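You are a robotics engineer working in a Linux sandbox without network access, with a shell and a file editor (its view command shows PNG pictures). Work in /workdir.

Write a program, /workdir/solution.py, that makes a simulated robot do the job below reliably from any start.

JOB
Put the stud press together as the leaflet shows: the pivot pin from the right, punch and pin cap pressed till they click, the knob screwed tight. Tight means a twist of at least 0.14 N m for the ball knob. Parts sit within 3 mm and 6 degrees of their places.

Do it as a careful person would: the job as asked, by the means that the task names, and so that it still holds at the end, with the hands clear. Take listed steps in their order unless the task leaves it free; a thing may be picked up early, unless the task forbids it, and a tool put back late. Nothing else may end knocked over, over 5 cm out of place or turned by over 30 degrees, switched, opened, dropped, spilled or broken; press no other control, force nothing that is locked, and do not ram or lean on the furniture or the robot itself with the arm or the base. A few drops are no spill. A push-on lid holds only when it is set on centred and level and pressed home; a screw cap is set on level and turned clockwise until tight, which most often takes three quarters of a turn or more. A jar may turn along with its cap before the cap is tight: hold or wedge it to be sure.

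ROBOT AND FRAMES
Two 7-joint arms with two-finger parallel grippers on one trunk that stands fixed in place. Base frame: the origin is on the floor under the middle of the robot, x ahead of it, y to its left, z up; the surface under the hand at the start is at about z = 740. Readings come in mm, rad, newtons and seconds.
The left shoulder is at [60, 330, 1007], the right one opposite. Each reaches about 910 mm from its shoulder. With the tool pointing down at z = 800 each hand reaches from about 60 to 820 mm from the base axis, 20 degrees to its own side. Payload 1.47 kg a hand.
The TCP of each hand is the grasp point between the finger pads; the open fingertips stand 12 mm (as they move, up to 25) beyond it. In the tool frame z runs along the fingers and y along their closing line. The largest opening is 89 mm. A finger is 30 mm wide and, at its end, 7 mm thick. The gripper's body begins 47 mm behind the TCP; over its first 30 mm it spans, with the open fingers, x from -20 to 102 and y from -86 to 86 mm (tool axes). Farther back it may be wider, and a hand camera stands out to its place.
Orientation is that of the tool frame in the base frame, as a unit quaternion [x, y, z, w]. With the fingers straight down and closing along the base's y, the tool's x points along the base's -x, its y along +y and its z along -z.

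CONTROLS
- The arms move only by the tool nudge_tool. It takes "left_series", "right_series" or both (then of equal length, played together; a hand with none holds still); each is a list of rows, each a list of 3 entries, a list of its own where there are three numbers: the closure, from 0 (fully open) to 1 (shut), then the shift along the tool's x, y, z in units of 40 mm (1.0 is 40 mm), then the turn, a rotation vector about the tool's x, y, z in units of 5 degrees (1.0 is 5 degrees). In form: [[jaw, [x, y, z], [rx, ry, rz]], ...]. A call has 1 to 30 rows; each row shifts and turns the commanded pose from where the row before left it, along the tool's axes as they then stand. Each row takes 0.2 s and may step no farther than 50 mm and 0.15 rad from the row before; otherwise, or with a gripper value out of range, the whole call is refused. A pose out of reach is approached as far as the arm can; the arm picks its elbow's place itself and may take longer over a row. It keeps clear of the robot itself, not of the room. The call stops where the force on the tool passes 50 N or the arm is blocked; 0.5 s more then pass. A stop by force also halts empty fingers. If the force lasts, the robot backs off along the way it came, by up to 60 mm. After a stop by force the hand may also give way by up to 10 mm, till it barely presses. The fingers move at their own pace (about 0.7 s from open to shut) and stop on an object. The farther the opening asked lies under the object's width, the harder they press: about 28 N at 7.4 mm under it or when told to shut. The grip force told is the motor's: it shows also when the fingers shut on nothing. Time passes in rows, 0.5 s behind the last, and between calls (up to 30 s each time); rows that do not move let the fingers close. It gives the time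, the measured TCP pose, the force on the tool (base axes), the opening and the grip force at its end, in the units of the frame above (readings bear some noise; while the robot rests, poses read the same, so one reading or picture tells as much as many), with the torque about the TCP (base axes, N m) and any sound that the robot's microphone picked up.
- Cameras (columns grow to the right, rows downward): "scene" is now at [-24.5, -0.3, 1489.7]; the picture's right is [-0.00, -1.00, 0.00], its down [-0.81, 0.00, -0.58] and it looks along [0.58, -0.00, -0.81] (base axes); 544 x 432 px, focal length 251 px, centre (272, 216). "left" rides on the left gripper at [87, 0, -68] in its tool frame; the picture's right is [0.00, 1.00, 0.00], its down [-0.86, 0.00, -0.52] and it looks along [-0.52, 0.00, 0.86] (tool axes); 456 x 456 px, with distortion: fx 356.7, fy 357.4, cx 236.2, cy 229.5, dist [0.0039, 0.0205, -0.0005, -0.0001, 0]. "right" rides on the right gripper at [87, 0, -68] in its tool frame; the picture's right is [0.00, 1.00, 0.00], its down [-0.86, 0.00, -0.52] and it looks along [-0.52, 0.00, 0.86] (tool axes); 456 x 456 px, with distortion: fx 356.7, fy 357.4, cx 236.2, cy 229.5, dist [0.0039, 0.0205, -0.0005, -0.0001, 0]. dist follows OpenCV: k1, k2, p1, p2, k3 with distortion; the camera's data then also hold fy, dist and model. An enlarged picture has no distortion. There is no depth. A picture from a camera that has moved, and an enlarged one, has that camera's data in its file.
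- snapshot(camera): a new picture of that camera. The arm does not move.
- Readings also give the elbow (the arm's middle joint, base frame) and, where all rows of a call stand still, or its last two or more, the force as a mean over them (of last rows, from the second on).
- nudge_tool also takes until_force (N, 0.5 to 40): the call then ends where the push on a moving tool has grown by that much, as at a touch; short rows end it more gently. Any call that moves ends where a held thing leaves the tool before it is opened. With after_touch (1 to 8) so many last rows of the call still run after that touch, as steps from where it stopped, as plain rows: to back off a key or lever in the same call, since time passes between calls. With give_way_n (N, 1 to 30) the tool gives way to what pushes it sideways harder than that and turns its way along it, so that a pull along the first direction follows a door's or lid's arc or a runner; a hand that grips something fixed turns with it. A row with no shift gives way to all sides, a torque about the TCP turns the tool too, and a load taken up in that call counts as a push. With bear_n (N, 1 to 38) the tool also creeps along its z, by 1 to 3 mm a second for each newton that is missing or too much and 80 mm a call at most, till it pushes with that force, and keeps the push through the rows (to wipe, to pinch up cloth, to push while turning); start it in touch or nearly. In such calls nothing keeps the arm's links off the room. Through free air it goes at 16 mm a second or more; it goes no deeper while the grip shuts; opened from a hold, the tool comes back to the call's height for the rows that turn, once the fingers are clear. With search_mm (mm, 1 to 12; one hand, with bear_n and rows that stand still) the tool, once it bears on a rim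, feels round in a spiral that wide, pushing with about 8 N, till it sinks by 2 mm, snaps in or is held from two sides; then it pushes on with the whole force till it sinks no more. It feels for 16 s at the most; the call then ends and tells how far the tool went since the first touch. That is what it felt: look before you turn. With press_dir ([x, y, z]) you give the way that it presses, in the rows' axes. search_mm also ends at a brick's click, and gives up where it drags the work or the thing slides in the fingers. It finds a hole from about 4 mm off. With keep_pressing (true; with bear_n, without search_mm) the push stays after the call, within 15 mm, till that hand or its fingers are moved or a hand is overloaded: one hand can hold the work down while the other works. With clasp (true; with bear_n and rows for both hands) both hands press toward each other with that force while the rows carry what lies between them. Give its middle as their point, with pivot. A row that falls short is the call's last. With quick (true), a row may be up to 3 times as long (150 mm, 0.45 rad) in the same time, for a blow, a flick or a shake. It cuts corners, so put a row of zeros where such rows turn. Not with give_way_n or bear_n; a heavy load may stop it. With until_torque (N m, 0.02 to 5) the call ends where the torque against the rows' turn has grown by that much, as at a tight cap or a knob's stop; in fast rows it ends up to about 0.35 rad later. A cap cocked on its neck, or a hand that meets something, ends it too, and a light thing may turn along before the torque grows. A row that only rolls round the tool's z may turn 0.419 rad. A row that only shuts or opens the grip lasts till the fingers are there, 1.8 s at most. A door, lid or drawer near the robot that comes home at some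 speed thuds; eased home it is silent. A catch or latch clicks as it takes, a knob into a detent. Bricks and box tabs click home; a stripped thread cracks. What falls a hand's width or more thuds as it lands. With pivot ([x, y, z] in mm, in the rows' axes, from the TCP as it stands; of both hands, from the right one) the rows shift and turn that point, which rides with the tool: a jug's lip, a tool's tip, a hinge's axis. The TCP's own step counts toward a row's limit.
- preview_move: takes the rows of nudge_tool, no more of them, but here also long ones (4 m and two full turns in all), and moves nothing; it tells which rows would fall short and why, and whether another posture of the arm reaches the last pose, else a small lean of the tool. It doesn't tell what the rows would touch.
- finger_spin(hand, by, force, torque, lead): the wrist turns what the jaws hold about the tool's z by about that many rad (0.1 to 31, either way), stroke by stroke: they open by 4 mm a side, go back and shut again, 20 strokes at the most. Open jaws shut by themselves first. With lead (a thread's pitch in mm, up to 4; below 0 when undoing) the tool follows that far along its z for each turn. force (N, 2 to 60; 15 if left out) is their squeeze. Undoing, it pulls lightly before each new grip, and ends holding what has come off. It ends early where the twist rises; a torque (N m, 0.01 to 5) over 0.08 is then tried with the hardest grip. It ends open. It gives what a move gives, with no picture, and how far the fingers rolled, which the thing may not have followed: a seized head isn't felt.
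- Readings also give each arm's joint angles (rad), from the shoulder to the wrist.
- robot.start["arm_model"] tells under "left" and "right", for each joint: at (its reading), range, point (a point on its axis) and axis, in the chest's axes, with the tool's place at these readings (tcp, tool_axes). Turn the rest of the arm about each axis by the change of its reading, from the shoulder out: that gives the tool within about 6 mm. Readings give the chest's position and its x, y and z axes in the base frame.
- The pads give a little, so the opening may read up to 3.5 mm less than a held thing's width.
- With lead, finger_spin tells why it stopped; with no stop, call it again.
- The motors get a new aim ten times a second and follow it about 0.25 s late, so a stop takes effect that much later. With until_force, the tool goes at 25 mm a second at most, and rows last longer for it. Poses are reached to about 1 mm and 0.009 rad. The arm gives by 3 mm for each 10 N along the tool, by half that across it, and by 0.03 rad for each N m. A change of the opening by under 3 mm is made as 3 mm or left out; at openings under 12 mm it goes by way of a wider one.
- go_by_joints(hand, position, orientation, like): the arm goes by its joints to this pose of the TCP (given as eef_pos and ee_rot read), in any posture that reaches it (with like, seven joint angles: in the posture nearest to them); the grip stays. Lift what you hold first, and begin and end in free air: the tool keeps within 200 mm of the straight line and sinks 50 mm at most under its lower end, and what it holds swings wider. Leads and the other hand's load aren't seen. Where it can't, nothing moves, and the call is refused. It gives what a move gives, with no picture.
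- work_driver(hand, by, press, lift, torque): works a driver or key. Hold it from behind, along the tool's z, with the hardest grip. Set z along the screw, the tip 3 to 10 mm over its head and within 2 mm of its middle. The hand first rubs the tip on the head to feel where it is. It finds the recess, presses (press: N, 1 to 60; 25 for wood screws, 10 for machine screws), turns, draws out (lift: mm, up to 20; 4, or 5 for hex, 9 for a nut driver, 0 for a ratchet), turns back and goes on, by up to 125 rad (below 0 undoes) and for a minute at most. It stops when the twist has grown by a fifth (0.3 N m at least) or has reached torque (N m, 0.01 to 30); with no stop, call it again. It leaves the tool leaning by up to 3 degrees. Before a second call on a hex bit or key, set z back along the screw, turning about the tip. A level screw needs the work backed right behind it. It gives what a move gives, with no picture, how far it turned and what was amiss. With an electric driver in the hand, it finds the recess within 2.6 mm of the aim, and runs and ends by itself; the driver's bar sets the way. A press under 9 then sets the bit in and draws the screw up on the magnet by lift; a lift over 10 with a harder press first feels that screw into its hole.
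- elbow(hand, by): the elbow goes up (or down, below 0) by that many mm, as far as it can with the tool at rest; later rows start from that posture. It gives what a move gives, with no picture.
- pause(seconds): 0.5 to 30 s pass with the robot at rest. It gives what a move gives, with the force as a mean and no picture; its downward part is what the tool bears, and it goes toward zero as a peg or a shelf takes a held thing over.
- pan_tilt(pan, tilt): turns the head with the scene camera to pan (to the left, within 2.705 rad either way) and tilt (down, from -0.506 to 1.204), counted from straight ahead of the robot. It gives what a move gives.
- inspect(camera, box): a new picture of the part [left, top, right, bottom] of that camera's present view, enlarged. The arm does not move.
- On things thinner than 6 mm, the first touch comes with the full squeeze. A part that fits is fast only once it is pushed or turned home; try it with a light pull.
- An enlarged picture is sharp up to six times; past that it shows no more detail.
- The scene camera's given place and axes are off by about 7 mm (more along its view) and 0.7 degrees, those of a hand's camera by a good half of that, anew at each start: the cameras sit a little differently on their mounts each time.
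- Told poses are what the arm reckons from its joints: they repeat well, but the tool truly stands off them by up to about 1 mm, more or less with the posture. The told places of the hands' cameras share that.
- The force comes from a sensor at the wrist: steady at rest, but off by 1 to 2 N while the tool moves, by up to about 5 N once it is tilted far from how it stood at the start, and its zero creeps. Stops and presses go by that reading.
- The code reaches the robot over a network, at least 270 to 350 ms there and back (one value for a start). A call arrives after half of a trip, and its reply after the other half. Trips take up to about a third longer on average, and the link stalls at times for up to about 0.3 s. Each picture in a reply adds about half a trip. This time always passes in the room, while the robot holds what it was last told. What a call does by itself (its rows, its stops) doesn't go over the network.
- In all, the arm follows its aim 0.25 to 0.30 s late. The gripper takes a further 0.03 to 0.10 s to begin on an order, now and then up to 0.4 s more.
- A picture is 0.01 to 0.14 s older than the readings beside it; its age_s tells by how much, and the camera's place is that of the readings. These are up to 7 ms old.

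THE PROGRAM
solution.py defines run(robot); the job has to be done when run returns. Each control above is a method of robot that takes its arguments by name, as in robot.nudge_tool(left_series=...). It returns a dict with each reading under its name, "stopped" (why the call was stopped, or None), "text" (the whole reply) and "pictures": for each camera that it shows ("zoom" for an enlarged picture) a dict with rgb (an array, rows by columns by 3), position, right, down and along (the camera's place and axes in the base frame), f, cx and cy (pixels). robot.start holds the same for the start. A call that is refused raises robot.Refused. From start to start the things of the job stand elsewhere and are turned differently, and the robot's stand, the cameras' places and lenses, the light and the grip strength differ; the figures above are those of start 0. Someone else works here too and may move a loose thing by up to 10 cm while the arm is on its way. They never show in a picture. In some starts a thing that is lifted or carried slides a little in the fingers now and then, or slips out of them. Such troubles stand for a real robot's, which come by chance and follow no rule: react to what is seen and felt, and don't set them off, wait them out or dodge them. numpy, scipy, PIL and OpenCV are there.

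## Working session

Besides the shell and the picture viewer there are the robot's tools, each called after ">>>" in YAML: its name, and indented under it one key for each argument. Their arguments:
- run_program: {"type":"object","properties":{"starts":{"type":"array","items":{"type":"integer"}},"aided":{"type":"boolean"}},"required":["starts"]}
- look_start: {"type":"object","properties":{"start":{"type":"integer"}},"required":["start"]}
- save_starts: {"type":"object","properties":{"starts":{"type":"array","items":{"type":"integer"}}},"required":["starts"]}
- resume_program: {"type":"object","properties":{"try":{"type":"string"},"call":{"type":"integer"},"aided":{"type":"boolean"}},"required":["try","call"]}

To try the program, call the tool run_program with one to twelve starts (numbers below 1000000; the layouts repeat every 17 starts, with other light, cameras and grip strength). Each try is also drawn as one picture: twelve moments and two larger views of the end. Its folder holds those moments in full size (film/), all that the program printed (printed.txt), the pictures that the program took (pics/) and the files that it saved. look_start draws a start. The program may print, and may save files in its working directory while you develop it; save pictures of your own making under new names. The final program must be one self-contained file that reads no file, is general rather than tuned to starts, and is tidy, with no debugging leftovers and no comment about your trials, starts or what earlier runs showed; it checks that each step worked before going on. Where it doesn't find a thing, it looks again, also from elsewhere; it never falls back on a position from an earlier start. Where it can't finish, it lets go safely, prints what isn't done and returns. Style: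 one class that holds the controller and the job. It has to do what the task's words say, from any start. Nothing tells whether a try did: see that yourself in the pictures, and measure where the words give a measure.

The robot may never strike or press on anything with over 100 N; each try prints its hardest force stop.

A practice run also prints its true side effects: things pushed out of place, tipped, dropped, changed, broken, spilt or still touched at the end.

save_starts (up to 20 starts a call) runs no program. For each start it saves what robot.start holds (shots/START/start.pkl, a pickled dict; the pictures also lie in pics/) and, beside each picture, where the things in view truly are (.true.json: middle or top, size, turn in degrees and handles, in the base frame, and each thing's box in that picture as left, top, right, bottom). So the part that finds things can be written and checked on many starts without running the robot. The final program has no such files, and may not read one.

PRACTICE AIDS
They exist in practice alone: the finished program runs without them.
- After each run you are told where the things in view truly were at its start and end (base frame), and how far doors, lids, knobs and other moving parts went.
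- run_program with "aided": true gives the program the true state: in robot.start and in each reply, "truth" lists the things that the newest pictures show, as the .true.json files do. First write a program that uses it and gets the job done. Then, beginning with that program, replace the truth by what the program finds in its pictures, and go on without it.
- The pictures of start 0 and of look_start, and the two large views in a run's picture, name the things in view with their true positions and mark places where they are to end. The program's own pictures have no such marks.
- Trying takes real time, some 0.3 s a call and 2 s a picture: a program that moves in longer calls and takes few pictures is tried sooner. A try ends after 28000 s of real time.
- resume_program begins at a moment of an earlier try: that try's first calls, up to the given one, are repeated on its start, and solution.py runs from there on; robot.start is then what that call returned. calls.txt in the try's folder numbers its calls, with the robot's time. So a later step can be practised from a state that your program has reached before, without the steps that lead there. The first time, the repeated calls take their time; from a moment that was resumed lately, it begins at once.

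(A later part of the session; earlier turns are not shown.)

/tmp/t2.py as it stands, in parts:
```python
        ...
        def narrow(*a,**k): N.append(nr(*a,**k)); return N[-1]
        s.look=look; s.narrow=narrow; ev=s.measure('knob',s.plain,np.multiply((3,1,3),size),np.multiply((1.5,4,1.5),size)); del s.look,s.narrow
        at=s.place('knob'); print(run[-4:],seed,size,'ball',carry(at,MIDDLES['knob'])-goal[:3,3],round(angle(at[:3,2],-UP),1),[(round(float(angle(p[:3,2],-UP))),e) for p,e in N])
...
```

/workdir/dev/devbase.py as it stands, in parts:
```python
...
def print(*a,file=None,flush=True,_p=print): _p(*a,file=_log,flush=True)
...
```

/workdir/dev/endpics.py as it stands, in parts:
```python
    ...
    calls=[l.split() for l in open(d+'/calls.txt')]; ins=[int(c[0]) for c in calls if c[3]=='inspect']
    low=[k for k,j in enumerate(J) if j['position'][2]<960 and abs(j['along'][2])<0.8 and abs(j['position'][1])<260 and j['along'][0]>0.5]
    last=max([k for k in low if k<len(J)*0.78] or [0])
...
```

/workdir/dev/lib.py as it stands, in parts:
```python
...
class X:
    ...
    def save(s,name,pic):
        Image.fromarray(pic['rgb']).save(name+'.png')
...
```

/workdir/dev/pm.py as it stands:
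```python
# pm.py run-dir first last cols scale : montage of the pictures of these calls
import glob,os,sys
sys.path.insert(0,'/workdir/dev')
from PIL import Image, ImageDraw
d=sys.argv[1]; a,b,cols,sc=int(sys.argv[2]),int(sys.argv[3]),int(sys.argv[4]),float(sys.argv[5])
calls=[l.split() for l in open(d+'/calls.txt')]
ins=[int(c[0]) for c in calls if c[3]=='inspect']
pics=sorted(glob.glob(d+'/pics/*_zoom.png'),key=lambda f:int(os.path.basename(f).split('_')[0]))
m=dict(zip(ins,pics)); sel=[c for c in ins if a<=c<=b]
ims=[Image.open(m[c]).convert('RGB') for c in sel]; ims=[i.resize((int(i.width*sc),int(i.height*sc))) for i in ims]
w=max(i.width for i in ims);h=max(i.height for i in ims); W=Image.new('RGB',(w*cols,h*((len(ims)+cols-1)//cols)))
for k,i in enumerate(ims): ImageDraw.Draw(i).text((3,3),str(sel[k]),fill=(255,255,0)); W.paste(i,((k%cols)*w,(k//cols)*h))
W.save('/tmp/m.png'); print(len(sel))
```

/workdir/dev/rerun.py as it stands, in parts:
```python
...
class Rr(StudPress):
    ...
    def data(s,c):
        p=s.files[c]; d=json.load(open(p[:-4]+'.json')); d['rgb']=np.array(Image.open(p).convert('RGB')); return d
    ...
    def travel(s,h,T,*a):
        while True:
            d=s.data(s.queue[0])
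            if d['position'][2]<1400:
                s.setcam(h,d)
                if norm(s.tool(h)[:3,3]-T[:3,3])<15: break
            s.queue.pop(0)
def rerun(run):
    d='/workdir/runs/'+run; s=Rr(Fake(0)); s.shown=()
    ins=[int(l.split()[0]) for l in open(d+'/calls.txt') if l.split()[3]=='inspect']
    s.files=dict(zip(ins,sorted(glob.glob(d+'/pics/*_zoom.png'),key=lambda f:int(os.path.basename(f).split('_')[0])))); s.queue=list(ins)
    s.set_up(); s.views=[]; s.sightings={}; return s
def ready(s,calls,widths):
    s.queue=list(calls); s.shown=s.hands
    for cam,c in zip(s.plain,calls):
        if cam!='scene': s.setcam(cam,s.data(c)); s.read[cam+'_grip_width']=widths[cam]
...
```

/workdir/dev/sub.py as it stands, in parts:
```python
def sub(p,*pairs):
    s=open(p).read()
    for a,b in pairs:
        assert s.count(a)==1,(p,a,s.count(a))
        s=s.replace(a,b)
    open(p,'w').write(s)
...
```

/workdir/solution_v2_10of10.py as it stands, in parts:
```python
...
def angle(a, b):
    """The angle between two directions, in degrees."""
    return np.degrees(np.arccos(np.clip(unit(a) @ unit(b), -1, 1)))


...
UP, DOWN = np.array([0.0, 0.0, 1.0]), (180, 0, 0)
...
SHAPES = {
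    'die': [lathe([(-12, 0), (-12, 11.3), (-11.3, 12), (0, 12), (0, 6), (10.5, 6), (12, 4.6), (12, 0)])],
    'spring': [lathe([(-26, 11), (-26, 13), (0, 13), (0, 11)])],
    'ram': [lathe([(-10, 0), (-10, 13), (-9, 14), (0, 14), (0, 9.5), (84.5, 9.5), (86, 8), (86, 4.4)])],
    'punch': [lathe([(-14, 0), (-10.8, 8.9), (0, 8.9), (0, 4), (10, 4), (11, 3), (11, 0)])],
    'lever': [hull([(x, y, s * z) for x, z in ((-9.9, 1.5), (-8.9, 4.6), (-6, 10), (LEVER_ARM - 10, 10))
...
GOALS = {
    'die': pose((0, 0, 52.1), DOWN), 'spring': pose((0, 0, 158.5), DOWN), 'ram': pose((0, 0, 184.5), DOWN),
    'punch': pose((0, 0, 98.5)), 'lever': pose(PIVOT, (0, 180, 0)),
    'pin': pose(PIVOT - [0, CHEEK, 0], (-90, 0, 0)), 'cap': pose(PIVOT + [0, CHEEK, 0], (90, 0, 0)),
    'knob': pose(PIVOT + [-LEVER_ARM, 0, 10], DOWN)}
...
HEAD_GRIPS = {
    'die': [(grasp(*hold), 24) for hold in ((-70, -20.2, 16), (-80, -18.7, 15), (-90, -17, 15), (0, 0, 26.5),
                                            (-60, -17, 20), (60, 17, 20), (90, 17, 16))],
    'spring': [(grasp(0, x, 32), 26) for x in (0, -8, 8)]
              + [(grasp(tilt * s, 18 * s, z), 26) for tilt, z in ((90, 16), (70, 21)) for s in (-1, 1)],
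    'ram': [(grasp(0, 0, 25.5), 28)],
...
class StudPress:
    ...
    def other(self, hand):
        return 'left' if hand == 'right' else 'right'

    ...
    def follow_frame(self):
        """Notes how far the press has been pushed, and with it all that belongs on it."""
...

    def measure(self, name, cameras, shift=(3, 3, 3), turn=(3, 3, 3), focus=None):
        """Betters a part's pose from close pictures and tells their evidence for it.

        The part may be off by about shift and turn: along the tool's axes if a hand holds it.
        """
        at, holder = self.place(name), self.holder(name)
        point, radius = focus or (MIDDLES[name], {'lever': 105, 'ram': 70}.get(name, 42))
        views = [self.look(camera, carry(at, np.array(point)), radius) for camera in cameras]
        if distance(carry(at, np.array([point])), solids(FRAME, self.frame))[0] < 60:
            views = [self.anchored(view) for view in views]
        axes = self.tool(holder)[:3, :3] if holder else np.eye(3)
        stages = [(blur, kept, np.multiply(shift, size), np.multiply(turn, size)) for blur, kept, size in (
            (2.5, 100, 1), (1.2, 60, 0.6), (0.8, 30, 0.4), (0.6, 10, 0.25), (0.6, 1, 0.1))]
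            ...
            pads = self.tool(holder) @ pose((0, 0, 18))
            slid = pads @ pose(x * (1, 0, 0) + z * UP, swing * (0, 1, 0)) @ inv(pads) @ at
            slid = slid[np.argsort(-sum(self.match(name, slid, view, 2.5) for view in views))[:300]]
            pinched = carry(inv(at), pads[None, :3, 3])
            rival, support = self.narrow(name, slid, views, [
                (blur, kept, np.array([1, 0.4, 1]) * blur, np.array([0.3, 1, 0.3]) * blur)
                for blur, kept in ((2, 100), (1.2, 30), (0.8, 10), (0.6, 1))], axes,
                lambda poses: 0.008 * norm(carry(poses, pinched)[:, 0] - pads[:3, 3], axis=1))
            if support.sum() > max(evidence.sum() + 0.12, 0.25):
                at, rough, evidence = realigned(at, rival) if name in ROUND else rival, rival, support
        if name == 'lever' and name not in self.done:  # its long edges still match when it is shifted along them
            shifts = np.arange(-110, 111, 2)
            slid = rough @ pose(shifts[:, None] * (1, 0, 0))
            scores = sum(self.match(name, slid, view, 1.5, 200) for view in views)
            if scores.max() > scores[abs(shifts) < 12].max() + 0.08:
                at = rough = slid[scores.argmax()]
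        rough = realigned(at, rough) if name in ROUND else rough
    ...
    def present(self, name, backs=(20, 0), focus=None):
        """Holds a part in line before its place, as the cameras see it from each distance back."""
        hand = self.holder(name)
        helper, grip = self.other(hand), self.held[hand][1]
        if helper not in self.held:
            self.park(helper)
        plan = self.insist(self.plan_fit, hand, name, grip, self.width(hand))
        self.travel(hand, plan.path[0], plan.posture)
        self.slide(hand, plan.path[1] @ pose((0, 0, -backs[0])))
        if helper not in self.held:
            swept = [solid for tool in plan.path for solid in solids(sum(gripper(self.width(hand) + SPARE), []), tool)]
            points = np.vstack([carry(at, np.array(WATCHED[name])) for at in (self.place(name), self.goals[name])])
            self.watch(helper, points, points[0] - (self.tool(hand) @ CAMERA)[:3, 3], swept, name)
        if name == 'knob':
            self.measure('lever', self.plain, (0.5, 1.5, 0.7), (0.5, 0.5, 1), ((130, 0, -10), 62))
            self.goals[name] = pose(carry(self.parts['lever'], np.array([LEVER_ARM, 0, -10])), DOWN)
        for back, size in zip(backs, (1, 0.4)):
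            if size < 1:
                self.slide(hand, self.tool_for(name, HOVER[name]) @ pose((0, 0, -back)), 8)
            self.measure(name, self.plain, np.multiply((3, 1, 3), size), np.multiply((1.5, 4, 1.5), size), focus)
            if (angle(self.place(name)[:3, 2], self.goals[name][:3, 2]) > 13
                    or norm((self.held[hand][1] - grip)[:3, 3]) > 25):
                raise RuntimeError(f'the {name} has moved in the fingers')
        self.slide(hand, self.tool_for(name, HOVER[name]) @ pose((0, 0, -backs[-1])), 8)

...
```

View /tmp/m.png

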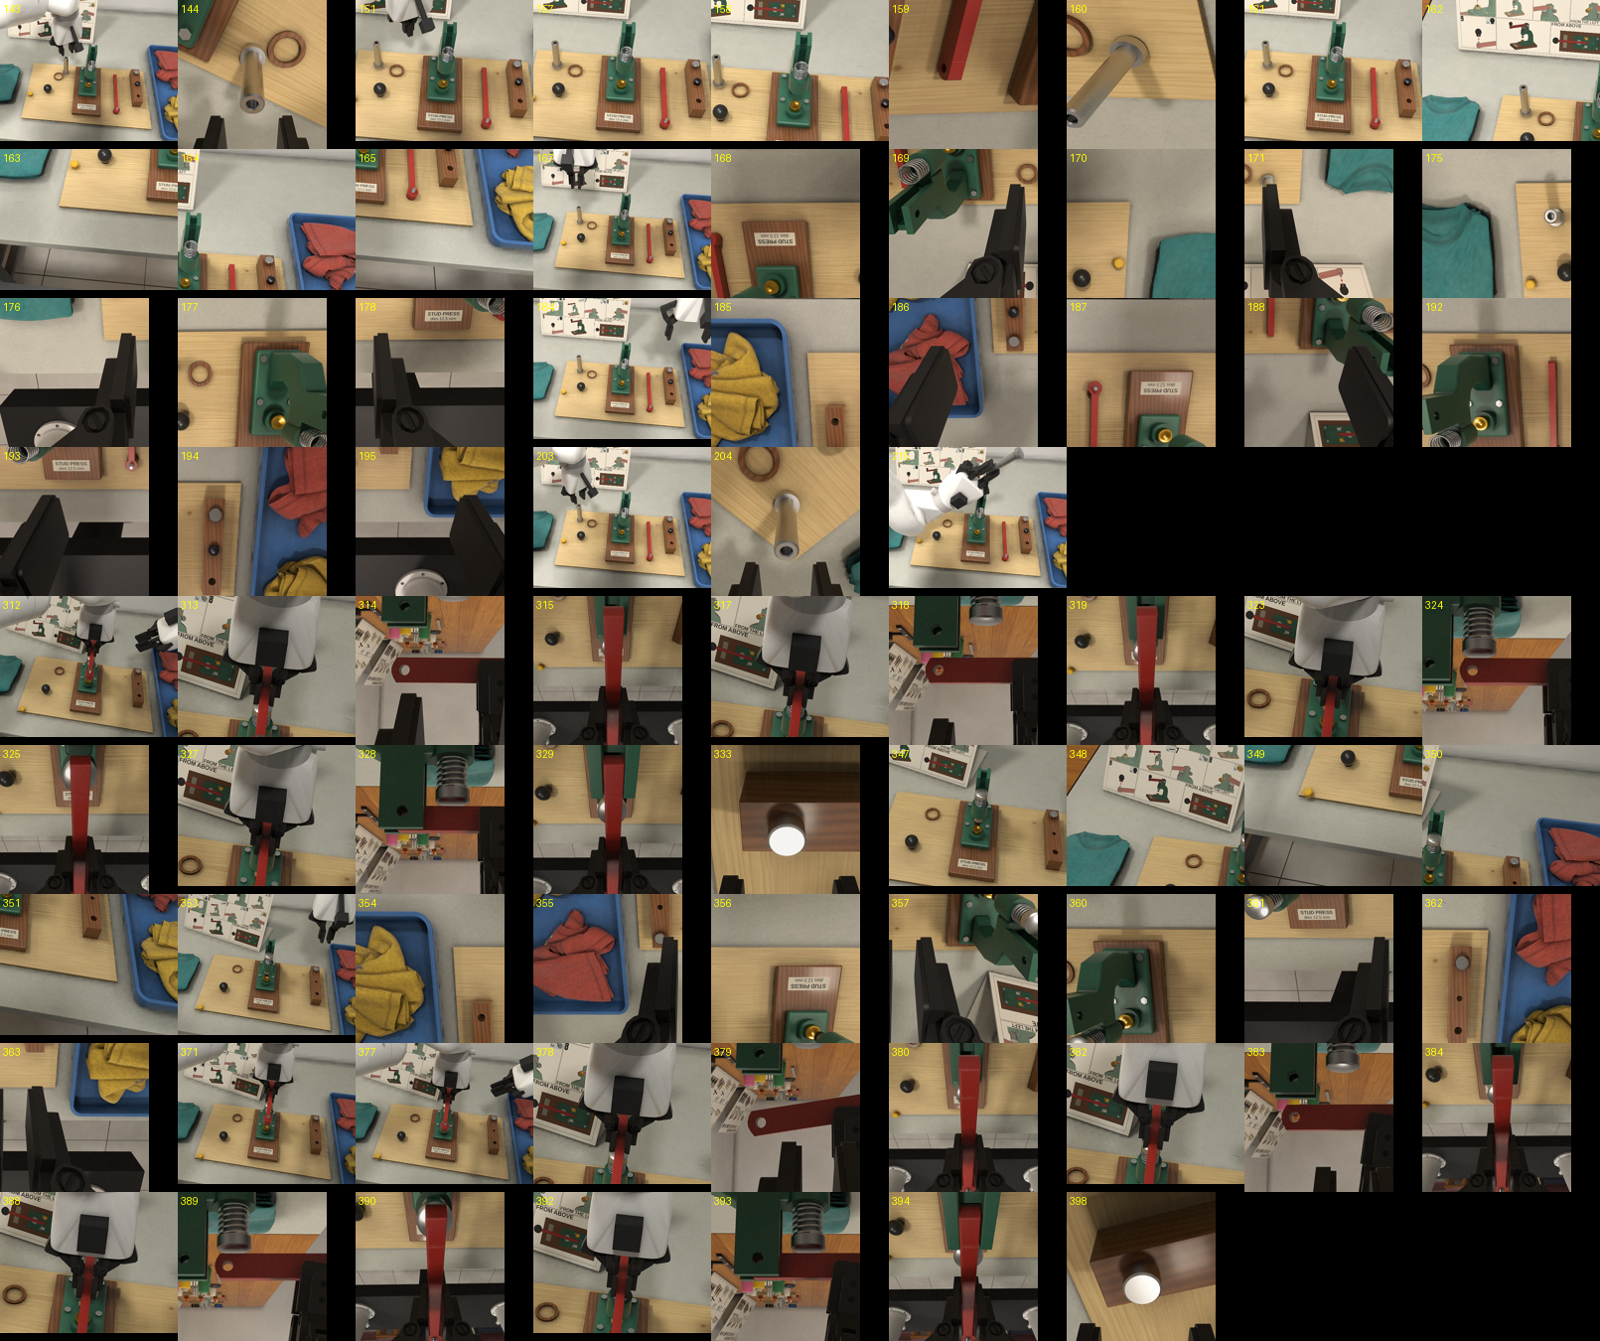

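```bash
cd /workdir && cat > /tmp/t3.py <<'E'
exec(open('/workdir/dev/rerun.py').read())
import re
for run in sys.argv[1:]:
  try:
    L=[l.split() for l in open(f'/workdir/runs/{run}/calls.txt')]; S=''.join(l[3][0] for l in L); S=S[:S.index('f')]
    ms=list(re.finditer('iiiiiiniiin',S)); m=ms[-1] if run[-4:] not in('1019','1024') else ms[-2]
    c0=int(L[m.start()][0]); s=rerun(run); s.parts={k:GOALS[k] for k in SHAPES if k!='knob'}; s.done=list(s.parts)
    f=[c for c in s.files if c<c0 and abs(s.data(c)['f']/s.plain['scene'].f-3.3)<0.9 and s.data(c)['position'][2]>1400 and c+1 not in s.files and c-1 not in s.files][-1]
    s.queue=[f]; s.shown=(); s.follow_frame()
    cams=list(s.plain); hand=min(s.hands,key=lambda h:s.data(c0+cams.index(h))['along'][2]); W={hand:33.5,s.other(hand):0}
    ready(s,[c0,c0+1,c0+2],W); s.measure('lever',s.plain,(0.5,1.5,0.7),(0.5,0.5,1),((130,0,-10),62))
    out=[]
    for seed in range(2):
      s.held[hand]=('knob',HEAD_GRIPS['knob'][0][0])
      for calls,size in (([c0+3,c0+4,c0+5],1),([c0+7,c0+8,c0+9],0.4)):
        ready(s,calls,W); N=[]; nr=s.narrow
        def narrow(*a,**k): N.append(nr(*a,**k)); return N[-1]
        s.narrow=narrow; s.measure('knob',s.plain,np.multiply((3,1,3),size),np.multiply((1.5,4,1.5),size)); del s.narrow
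        out.append('%.2f%+.2f@%d'%(N[-2][1].sum(),N[-1][1].sum()-N[-2][1].sum(),angle(N[-1][0][:3,2],-UP)))
    print(run[-4:],hand,'first',out[0::2],'second',out[1::2],flush=True)
  except Exception as e: print(run,repr(e))
E
cd runs; A=$(ls -d 054* 059*); B=$(ls -d 055* 060*); cd ..; (OMP_NUM_THREADS=1 timeout 560 python3 /tmp/t3.py $A > /tmp/k1.txt 2>&1 & OMP_NUM_THREADS=1 timeout 560 python3 /tmp/t3.py $B > /tmp/k2.txt 2>&1; wait); cat /tmp/k1.txt /tmp/k2.txt
```

```text
054_start1008 IndexError('pop from empty list')
1009 left first ['0.93-0.03@20', '0.95-0.06@22'] second ['0.70+0.01@19', '0.70+0.00@20']
1010 left first ['0.78-0.04@0', '0.78-0.05@0'] second ['0.58+0.15@24', '0.58+0.15@25']
1011 right first ['0.88-0.02@1', '0.87-0.00@0'] second ['0.69+0.03@0', '0.69+0.05@23']
054_start1012 IndexError('pop from empty list')
1018 left first ['0.88-0.01@0', '0.89-0.01@1'] second ['0.70+0.09@26', '0.70+0.10@25']
1019 left first ['0.74-0.01@0', '0.74+0.00@0'] second ['0.60+0.09@25', '0.60+0.10@25']
1020 left first ['1.08-0.01@44', '1.09-0.01@43'] second ['1.04-0.04@1', '1.09-0.13@4']
1021 left first ['0.83-0.01@1', '0.83-0.00@0'] second ['0.66+0.15@25', '0.66+0.15@25']
1022 left first ['0.82-0.05@23', '0.81+0.00@0'] second ['0.71+0.09@23', '0.70+0.08@24']
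055_start1013 IndexError('pop from empty list')
1014 left first ['0.89-0.00@0', '0.90-0.01@0'] second ['0.66+0.08@26', '0.66+0.08@24']
1015 left first ['0.62-0.00@19', '0.62-0.00@19'] second ['0.59+0.08@27', '0.58+0.12@24']
1016 left first ['0.94-0.01@0', '0.95-0.02@1'] second ['0.73+0.03@24', '0.73-0.03@1']
1017 left first ['0.88-0.03@0', '0.88-0.00@0'] second ['0.79+0.06@23', '0.80+0.05@23']
1023 right first ['0.75+0.00@1', '0.76-0.01@1'] second ['0.70+0.06@21', '0.69+0.07@20']
1024 left first ['0.82-0.01@0', '0.83-0.02@0'] second ['0.59+0.13@23', '0.60+0.12@23']
060_start1025 IndexError('pop from empty list')
1026 left first ['0.88-0.00@0', '0.88-0.01@0'] second ['0.66+0.09@25', '0.66+0.01@5']
1027 left first ['0.81-0.01@0', '0.81-0.01@0'] second ['0.55+0.12@26', '0.57+0.09@26']
```

```bash
cd /workdir && python3 - <<'E'
exec(open('dev/sub.py').read())
sub('src/c_eye.py',
("def measure(self, name, cameras, shift=(3, 3, 3), turn=(3, 3, 3), focus=None):",
 "def measure(self, name, cameras, shift=(3, 3, 3), turn=(3, 3, 3), focus=None, lead=0.12):"),
("""        The part may be off by about shift and turn: along the tool's axes if a hand holds it.
""","""        The part may be off by about shift and turn: along the tool's axes if a hand holds it.  A pose that is
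        farther off in the fingers counts only if its evidence has this lead.
"""),
("max(evidence.sum() + 0.12, 0.25)","max(evidence.sum() + lead, 0.25)"))
sub('src/d_job.py',
("""            self.measure(name, self.plain, np.multiply((3, 1, 3), size), np.multiply((1.5, 4, 1.5), size), focus)
""","""            shift, turn = np.multiply([(3, 1, 3), (1.5, 4, 1.5)], size)
            self.measure(name, self.plain, shift, turn, focus, 0.12 / size)
"""))
E
dev/final.sh; diff solution.py solution_v2_10of10.py; awk 'length>120' solution.py | wc -l
sed -i 's/np.multiply((1.5,4,1.5),size)); del s.look/np.multiply((1.5,4,1.5),size),None,0.12\/size); del s.look/' /tmp/t2.py; python3 /tmp/t2.py | grep " 0.4 ball" | cut -c1-60; OMP_NUM_THREADS=1 timeout 200 python3 dev/kinsim.py 3
```

```text
1027c1027
<     def measure(self, name, cameras, shift=(3, 3, 3), turn=(3, 3, 3), focus=None, lead=0.12):
---
>     def measure(self, name, cameras, shift=(3, 3, 3), turn=(3, 3, 3), focus=None):
1030,1031c1030
<         The part may be off by about shift and turn: along the tool's axes if a hand holds it.  A pose that is
<         farther off in the fingers counts only if its evidence has this lead.
---
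>         The part may be off by about shift and turn: along the tool's axes if a hand holds it.
1058c1057
<             if support.sum() > max(evidence.sum() + lead, 0.25):
---
>             if support.sum() > max(evidence.sum() + 0.12, 0.25):
1507,1508c1506
<             shift, turn = np.multiply([(3, 1, 3), (1.5, 4, 1.5)], size)
<             self.measure(name, self.plain, shift, turn, focus, 0.12 / size)
---
>             self.measure(name, self.plain, np.multiply((3, 1, 3), size), np.multiply((1.5, 4, 1.5), size), focus)
0
1019 0 0.4 ball [-0.47  0.14 40.  ] 0.3 [(0, array([0.01, 0.
1019 1 0.4 ball [-0.47  0.14 40.  ] 0.3 [(0, array([0.01, 0.
1019 2 0.4 ball [-0.49  0.15 39.98] 0.3 [(0, array([0.01, 0.
1019 3 0.4 ball [-0.64  0.29 39.82] 0.4 [(1, array([0.01, 0.
1024 0 0.4 ball [-0.29  0.2  40.03] 0.0 [(1, array([0.02, 0.
1024 1 0.4 ball [-0.3   0.19 40.04] 0.0 [(0, array([0.02, 0.
1024 2 0.4 ball [-0.28  0.19 40.05] 0.0 [(0, array([0.01, 0.
1024 3 0.4 ball [-0.29  0.19 40.05] 0.0 [(0, array([0.02, 0.
The knob stands a twist of 1.00 N m.
3 die:l0:3 spring:l1:4 ram:l2r0:5 punch:r1l5r0l0:11 lever:l4r0:4 cap:l0:6 knob:r0:3 262 37
```

>>> run_program:
  starts: [1028,1029,1030,1031,1032]

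```text
start 1028: the program ran to its end; ended at 987 s after 489 calls; force stops 0; side effects: none; picture: runs/061_start1028/film.png
truly, at the start (base frame, mm): cup die middle [400.0, -185.0, 791.0], turned -90.0 degrees; return spring middle [534.0, 112.0, 762.0], turned -76.0 degrees; press ram middle [233.0, 60.0, 751.0], turned 114.0 degrees; press lever middle [346.0, -120.0, 765.0], turned -99.0 degrees; pivot pin middle [510.0, -185.0, 777.0], turned 90.0 degrees; stud punch middle [455.0, -185.0, 792.0], turned -90.0 degrees; pin cap middle [434.0, 246.0, 756.0], turned 65.0 degrees; ball knob middle [313.0, 158.0, 768.0], turned 165.0 degrees; press frame middle [430.0, 10.0, 857.0], turned -90.0 degrees; folded teal t-shirt middle [435.0, 386.0, 770.0], turned -89.0 degrees; press board middle [425.0, 10.0, 765.0], turned -90.0 degrees; folded teal t-shirt middle [441.0, 392.0, 750.0], turned -91.0 degrees; stud press leaflet middle [734.0, 284.0, 873.0], turned -106.0 degrees; yellow t-shirt middle [360.0, -377.0, 766.0], its own corners (two of the hem, then the upper outer ends) [[416.0, -332.0, 760.0], [414.0, -364.0, 745.0], [357.0, -349.0, 745.0], [414.0, -481.0, 745.0]], the middle of its top edge [326.0, -393.0, 748.0], 23% lying open; shirt tray middle [470.0, -385.0, 760.0], turned -90.0 degrees
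truly, at the end (base frame, mm): return spring middle [421.0, 9.0, 920.0], turned 165.0 degrees; press ram middle [421.0, 9.0, 895.0], turned -85.0 degrees; press lever middle [375.0, 9.0, 958.0], turned -90.0 degrees; pivot pin middle [459.0, 7.0, 954.0], turned 0.0 degrees; pin cap middle [459.0, 32.0, 954.0], turned -180.0 degrees; ball knob middle [293.0, 9.0, 980.0], turned 153.0 degrees; yellow t-shirt middle [360.0, -377.0, 766.0], its own corners (two of the hem, then the upper outer ends) [[416.0, -332.0, 760.0], [414.0, -364.0, 745.0], [357.0, -349.0, 745.0], [414.0, -481.0, 745.0]], the middle of its top edge [326.0, -393.0, 748.0], 23% lying open; folded teal t-shirt middle [435.0, 386.0, 770.0], turned -89.0 degrees; folded teal t-shirt middle [441.0, 392.0, 750.0], turned -91.0 degrees; shirt tray middle [470.0, -385.0, 760.0], turned -90.0 degrees; address label middle [533.0, -635.0, 815.0], turned -90.0 degrees; red t-shirt middle [586.0, -377.0, 767.0], its own corners (two of the hem, then the upper outer ends) [[675.0, -358.0, 746.0], [604.0, -299.0, 759.0], [530.0, -290.0, 755.0], [621.0, -479.0, 745.0]], the middle of its top edge [478.0, -345.0, 758.0], 24% lying open
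The knob stands a twist of 0.24 N m.
The stud press is put together.

start 1029: the program ran to its end; ended at 1061 s after 538 calls; force stops 0; side effects: none; picture: runs/061_start1029/film.png
truly, at the start (base frame, mm): cup die middle [400.0, -135.0, 791.0], turned -90.0 degrees; return spring middle [309.0, 245.0, 762.0], turned -35.0 degrees; press ram middle [612.0, 200.0, 782.0], turned 156.0 degrees; press lever middle [426.0, -55.0, 765.0], turned -90.0 degrees; pivot pin middle [510.0, -135.0, 777.0], turned 90.0 degrees; stud punch middle [455.0, -135.0, 792.0], turned -90.0 degrees; pin cap middle [373.0, 218.0, 756.0], turned 91.0 degrees; ball knob middle [296.0, 159.0, 768.0], turned 26.0 degrees; press frame middle [430.0, 60.0, 857.0], turned -90.0 degrees; folded teal t-shirt middle [435.0, 436.0, 770.0], turned -89.0 degrees; press board middle [425.0, 60.0, 765.0], turned -90.0 degrees; folded teal t-shirt middle [441.0, 441.0, 750.0], turned -91.0 degrees; yellow t-shirt middle [360.0, -327.0, 766.0], its own corners (two of the hem, then the upper outer ends) [[416.0, -282.0, 760.0], [413.0, -314.0, 745.0], [357.0, -299.0, 745.0], [414.0, -431.0, 745.0]], the middle of its top edge [326.0, -343.0, 748.0], 23% lying open; stud press leaflet middle [737.0, 343.0, 873.0], turned -99.0 degrees; shirt tray middle [470.0, -335.0, 760.0], turned -90.0 degrees; red t-shirt middle [585.0, -328.0, 767.0], its own corners (two of the hem, then the upper outer ends) [[674.0, -308.0, 746.0], [604.0, -249.0, 759.0], [530.0, -240.0, 755.0], [620.0, -429.0, 745.0]], the middle of its top edge [478.0, -295.0, 758.0], 24% lying open
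truly, at the end (base frame, mm): return spring middle [421.0, 58.0, 920.0], turned -150.0 degrees; press ram middle [421.0, 58.0, 895.0], turned 101.0 degrees; press lever middle [376.0, 57.0, 958.0], turned -89.0 degrees; pin cap middle [459.0, 81.0, 954.0], turned -180.0 degrees; ball knob middle [294.0, 56.0, 980.0], turned 29.0 degrees; folded teal t-shirt middle [435.0, 436.0, 770.0], turned -89.0 degrees; yellow t-shirt middle [360.0, -327.0, 766.0], its own corners (two of the hem, then the upper outer ends) [[416.0, -282.0, 760.0], [413.0, -314.0, 745.0], [357.0, -299.0, 745.0], [414.0, -431.0, 745.0]], the middle of its top edge [326.0, -343.0, 748.0], 23% lying open; folded teal t-shirt middle [441.0, 441.0, 750.0], turned -91.0 degrees; address label middle [533.0, -585.0, 815.0], turned -90.0 degrees; shirt tray middle [470.0, -335.0, 760.0], turned -90.0 degrees; brown mailer left inner wall middle [365.0, -631.0, 741.0], turned to 0.0 degrees (shut 90.0, open 0.0); red t-shirt middle [585.0, -328.0, 767.0], its own corners (two of the hem, then the upper outer ends) [[674.0, -308.0, 746.0], [604.0, -249.0, 759.0], [530.0, -240.0, 755.0], [620.0, -429.0, 745.0]], the middle of its top edge [478.0, -295.0, 758.0], 24% lying open; label feeder middle [576.0, -585.0, 777.0], turned -90.0 degrees
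truly, parts that move: brown mailer left inner wall turns from 90 (shut) to 0 (open) degrees: 0 at the start, 0 to 0 on the way, 0 at the end
The knob stands a twist of 0.23 N m.
The stud press is put together.

start 1030: the program ran to its end; ended at 1177 s after 598 calls; force stops 0; side effects: none; picture: runs/061_start1030/film.png
truly, at the start (base frame, mm): cup die middle [450.0, -185.0, 791.0], turned -90.0 degrees; return spring middle [502.0, 187.0, 762.0], turned 178.0 degrees; press ram middle [385.0, 115.0, 797.0], turned 103.0 degrees; press lever middle [477.0, -105.0, 765.0], turned -90.0 degrees; pivot pin middle [560.0, -185.0, 777.0], turned 90.0 degrees; stud punch middle [505.0, -185.0, 792.0], turned -90.0 degrees; pin cap middle [458.0, 190.0, 756.0], turned -12.0 degrees; ball knob middle [468.0, 122.0, 768.0], turned 131.0 degrees; press frame middle [480.0, 10.0, 857.0], turned -90.0 degrees; yellow t-shirt middle [410.0, -377.0, 766.0], its own corners (two of the hem, then the upper outer ends) [[466.0, -332.0, 760.0], [464.0, -364.0, 745.0], [407.0, -349.0, 745.0], [464.0, -481.0, 745.0]], the middle of its top edge [376.0, -393.0, 748.0], 23% lying open; press board middle [475.0, 10.0, 765.0], turned -90.0 degrees; shirt tray middle [520.0, -385.0, 760.0], turned -90.0 degrees; red t-shirt middle [636.0, -377.0, 767.0], its own corners (two of the hem, then the upper outer ends) [[725.0, -358.0, 746.0], [654.0, -299.0, 759.0], [580.0, -290.0, 755.0], [671.0, -479.0, 745.0]], the middle of its top edge [528.0, -345.0, 758.0], 24% lying open; folded teal t-shirt middle [485.0, 386.0, 770.0], turned -89.0 degrees
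truly, at the end (base frame, mm): return spring middle [469.0, 9.0, 920.0], turned 59.0 degrees; press ram middle [469.0, 9.0, 895.0], turned 56.0 degrees; press lever middle [422.0, 10.0, 958.0], turned -90.0 degrees; pivot pin middle [506.0, 8.0, 954.0], turned 0.0 degrees; pin cap middle [506.0, 32.0, 954.0], turned 0.0 degrees; ball knob middle [340.0, 11.0, 980.0], turned 82.0 degrees; yellow t-shirt middle [410.0, -377.0, 766.0], its own corners (two of the hem, then the upper outer ends) [[466.0, -332.0, 760.0], [464.0, -364.0, 745.0], [407.0, -349.0, 745.0], [464.0, -481.0, 745.0]], the middle of its top edge [376.0, -393.0, 748.0], 23% lying open; folded teal t-shirt middle [485.0, 386.0, 770.0], turned -89.0 degrees; folded teal t-shirt middle [491.0, 392.0, 750.0], turned -91.0 degrees; shirt tray middle [520.0, -385.0, 760.0], turned -90.0 degrees; address label middle [583.0, -635.0, 815.0], turned -90.0 degrees
At the punch: the punch doesn't click.
At the cap: the left hand missed the cap.
The knob stands a twist of 0.23 N m.
The stud press is put together.

start 1031: the program ran to its end; ended at 1048 s after 509 calls; force stops 0; side effects: none; picture: runs/061_start1031/film.png
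truly, at the start (base frame, mm): cup die middle [450.0, -235.0, 791.0], turned -90.0 degrees; return spring middle [396.0, 107.0, 762.0], turned -112.0 degrees; press ram middle [675.0, 34.0, 752.0], turned 90.0 degrees; press lever middle [477.0, -155.0, 765.0], turned -90.0 degrees; pivot pin middle [560.0, -235.0, 777.0], turned 90.0 degrees; stud punch middle [505.0, -235.0, 792.0], turned -90.0 degrees; pin cap middle [448.0, 197.0, 756.0], turned -180.0 degrees; ball knob middle [342.0, 114.0, 768.0], turned -85.0 degrees; press frame middle [480.0, -40.0, 857.0], turned -90.0 degrees; press board middle [475.0, -40.0, 765.0], turned -90.0 degrees; folded teal t-shirt middle [485.0, 336.0, 770.0], turned -89.0 degrees; yellow t-shirt middle [410.0, -427.0, 766.0], its own corners (two of the hem, then the upper outer ends) [[466.0, -382.0, 760.0], [464.0, -414.0, 745.0], [407.0, -399.0, 745.0], [464.0, -531.0, 745.0]], the middle of its top edge [376.0, -443.0, 748.0], 23% lying open; folded teal t-shirt middle [491.0, 342.0, 750.0], turned -91.0 degrees; shirt tray middle [520.0, -435.0, 760.0], turned -90.0 degrees; red t-shirt middle [636.0, -427.0, 767.0], its own corners (two of the hem, then the upper outer ends) [[725.0, -408.0, 746.0], [654.0, -349.0, 759.0], [580.0, -340.0, 755.0], [671.0, -529.0, 745.0]], the middle of its top edge [528.0, -395.0, 758.0], 24% lying open
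truly, at the end (base frame, mm): return spring middle [471.0, -42.0, 920.0], turned -126.0 degrees; press ram middle [471.0, -42.0, 895.0], turned -153.0 degrees; press lever middle [425.0, -42.0, 958.0], turned -89.0 degrees; pin cap middle [509.0, -18.0, 954.0], turned -179.0 degrees; ball knob middle [343.0, -43.0, 980.0], turned -48.0 degrees; yellow t-shirt middle [410.0, -427.0, 766.0], its own corners (two of the hem, then the upper outer ends) [[466.0, -382.0, 760.0], [464.0, -414.0, 745.0], [407.0, -399.0, 745.0], [464.0, -531.0, 745.0]], the middle of its top edge [376.0, -443.0, 748.0], 23% lying open; folded teal t-shirt middle [485.0, 336.0, 770.0], turned -89.0 degrees; folded teal t-shirt middle [491.0, 342.0, 750.0], turned -91.0 degrees; shirt tray middle [520.0, -435.0, 760.0], turned -90.0 degrees
The knob stands a twist of 0.22 N m.
The stud press is put together.

start 1032: the program ran to its end; ended at 984 s after 479 calls; force stops 0; side effects: none; picture: runs/061_start1032/film.png
truly, at the start (base frame, mm): cup die middle [450.0, -235.0, 791.0], turned -90.0 degrees; return spring middle [341.0, 114.0, 762.0], turned -120.0 degrees; press ram middle [263.0, 30.0, 750.0], turned -98.0 degrees; press lever middle [487.0, -152.0, 765.0], turned 92.0 degrees; pivot pin middle [560.0, -235.0, 777.0], turned 90.0 degrees; stud punch middle [505.0, -235.0, 792.0], turned -90.0 degrees; pin cap middle [392.0, 202.0, 756.0], turned 130.0 degrees; ball knob middle [458.0, 113.0, 768.0], turned 95.0 degrees; press frame middle [480.0, -40.0, 857.0], turned -90.0 degrees; press board middle [475.0, -40.0, 765.0], turned -90.0 degrees; yellow t-shirt middle [410.0, -427.0, 766.0], its own corners (two of the hem, then the upper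 outer ends) [[466.0, -382.0, 760.0], [464.0, -414.0, 745.0], [407.0, -399.0, 745.0], [464.0, -531.0, 745.0]], the middle of its top edge [376.0, -443.0, 748.0], 23% lying open; folded teal t-shirt middle [485.0, 336.0, 770.0], turned -89.0 degrees; shirt tray middle [520.0, -435.0, 760.0], turned -90.0 degrees; folded teal t-shirt middle [491.0, 342.0, 750.0], turned -91.0 degrees; stud press leaflet middle [749.0, 236.0, 873.0], turned -86.0 degrees; red t-shirt middle [636.0, -427.0, 767.0], its own corners (two of the hem, then the upper outer ends) [[725.0, -408.0, 746.0], [654.0, -349.0, 759.0], [580.0, -340.0, 755.0], [671.0, -529.0, 745.0]], the middle of its top edge [528.0, -395.0, 758.0], 24% lying open
truly, at the end (base frame, mm): press lever middle [425.0, -42.0, 958.0], turned -90.0 degrees; pin cap middle [509.0, -19.0, 954.0], turned -180.0 degrees; ball knob middle [343.0, -42.0, 980.0], turned 72.0 degrees; yellow t-shirt middle [410.0, -427.0, 766.0], its own corners (two of the hem, then the upper outer ends) [[466.0, -382.0, 760.0], [464.0, -414.0, 745.0], [407.0, -399.0, 745.0], [464.0, -531.0, 745.0]], the middle of its top edge [376.0, -443.0, 748.0], 23% lying open; folded teal t-shirt middle [485.0, 336.0, 770.0], turned -89.0 degrees; folded teal t-shirt middle [491.0, 342.0, 750.0], turned -91.0 degrees; shirt tray middle [520.0, -435.0, 760.0], turned -90.0 degrees
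The knob stands a twist of 0.24 N m.
The stud press is put together.
```

```bash
cd /workdir; sed -i "s/and j\['along'\]\[0\]>0.5\]/and j['along'][0]>0.3 and j['along'][2]>-0.7]/" dev/endpics.py; python3 dev/endpics.py 061; cp /tmp/m.png /tmp/a.png; python3 - <<'E'
for r,a,b in (('061_start1030',440,540),):
    L=[l.split() for l in open(f'runs/{r}/calls.txt')]
    print(r,' '.join(l[0]+l[3][0] for l in L[a:b]))
E
python3 dev/pm.py runs/061_start1030 425 520 10 0.3 && python3 - <<'E'
from PIL import Image
I=[Image.open(f'/tmp/{x}.png') for x in 'am']
W=Image.new('RGB',(max(i.width for i in I),sum(i.height for i in I)));y=0
for i in I: W.paste(i,(0,y)); y+=i.height
print(W.size); W.thumbnail((1600,1500)); W.save('/tmp/m.png')
E
```

```text
061_start1030 441i 442n 443n 444n 445n 446n 447n 448g 449g 450i 451i 452i 453i 454i 455g 456i 457i 458i 459i 460i 461g 462g 463g 464i 465i 466i 467i 468g 469g 470g 471g 472g 473i 474i 475i 476i 477i 478g 479g 480g 481i 482i 483i 484i 485g 486g 487g 488g 489n 490g 491i 492g 493i 494i 495n 496n 497n 498n 499g 500g 501i 502n 503g 504i 505i 506i 507i 508n 509i 510i 511i 512n 513n 514g 515g 516n 517n 518n 519n 520n 521n 522g 523n 524n 525n 526n 527n 528i 529i 530i 531i 532i 533i 534g 535g 536g 537g 538i 539n 540g
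40
(1630, 1004)
```

View /tmp/m.png

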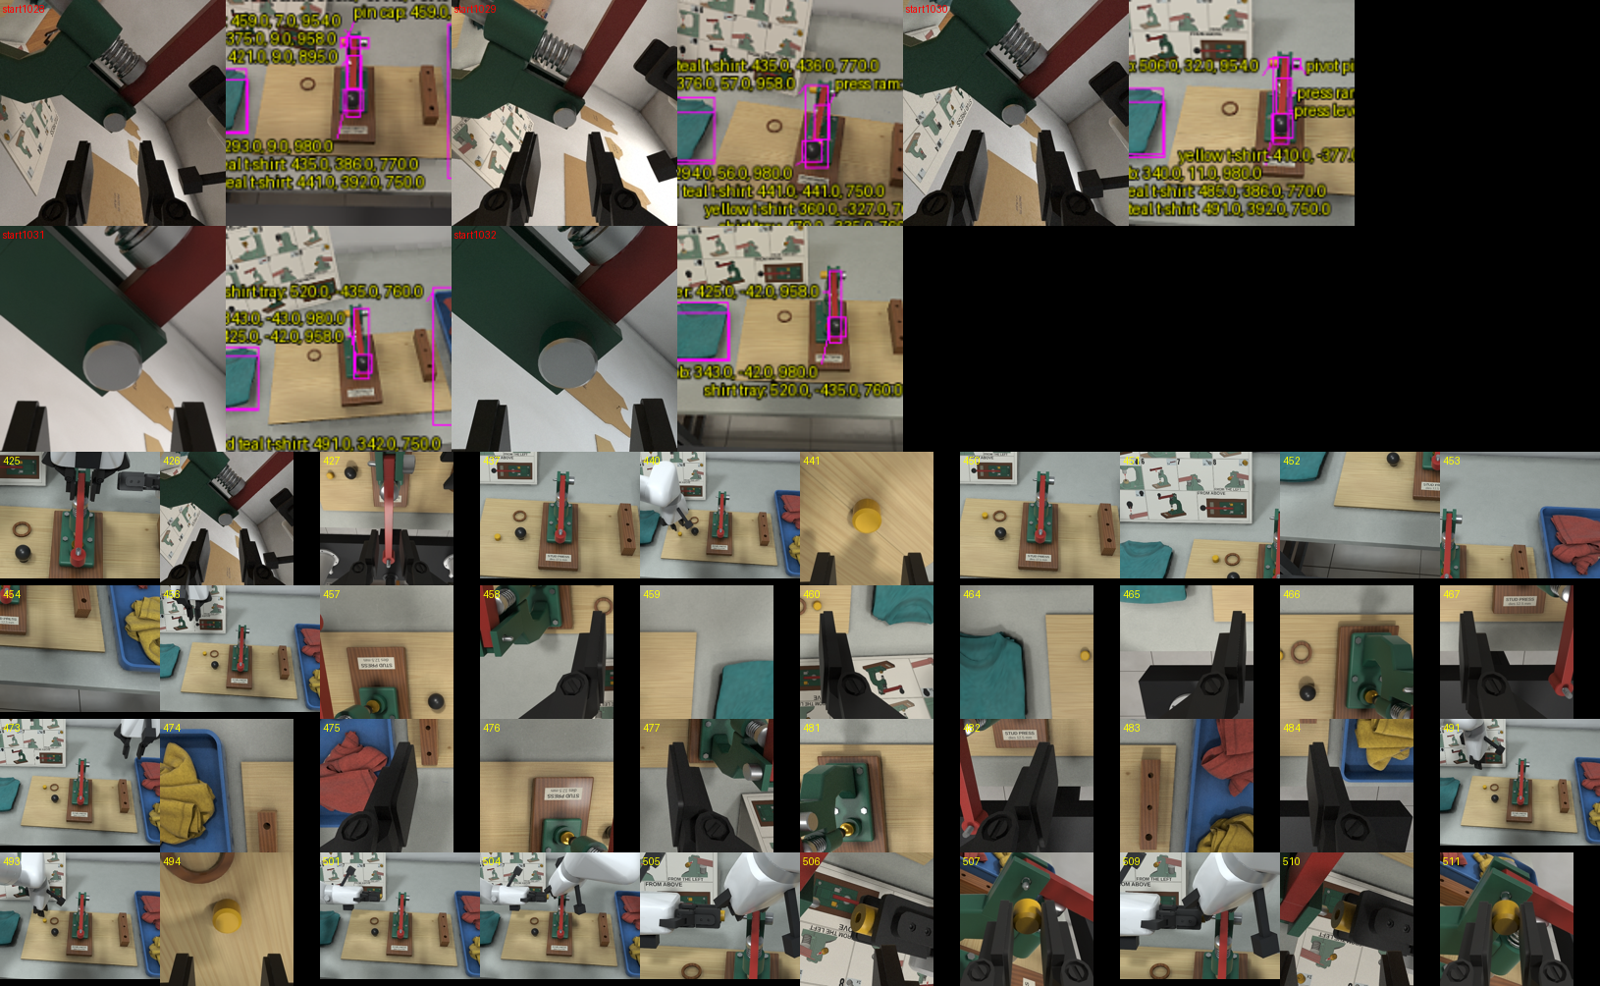

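```bash
cd /workdir && sed -i "s/    low=\[k for k,j in enumerate(J) if .*/    low=[k for k,j in enumerate(J) if j['position'][2]<935 and -0.65<j['along'][2]<-0.3 and abs(j['position'][1])<260]/" dev/endpics.py; python3 dev/endpics.py 061
```

```text
(no output)
```

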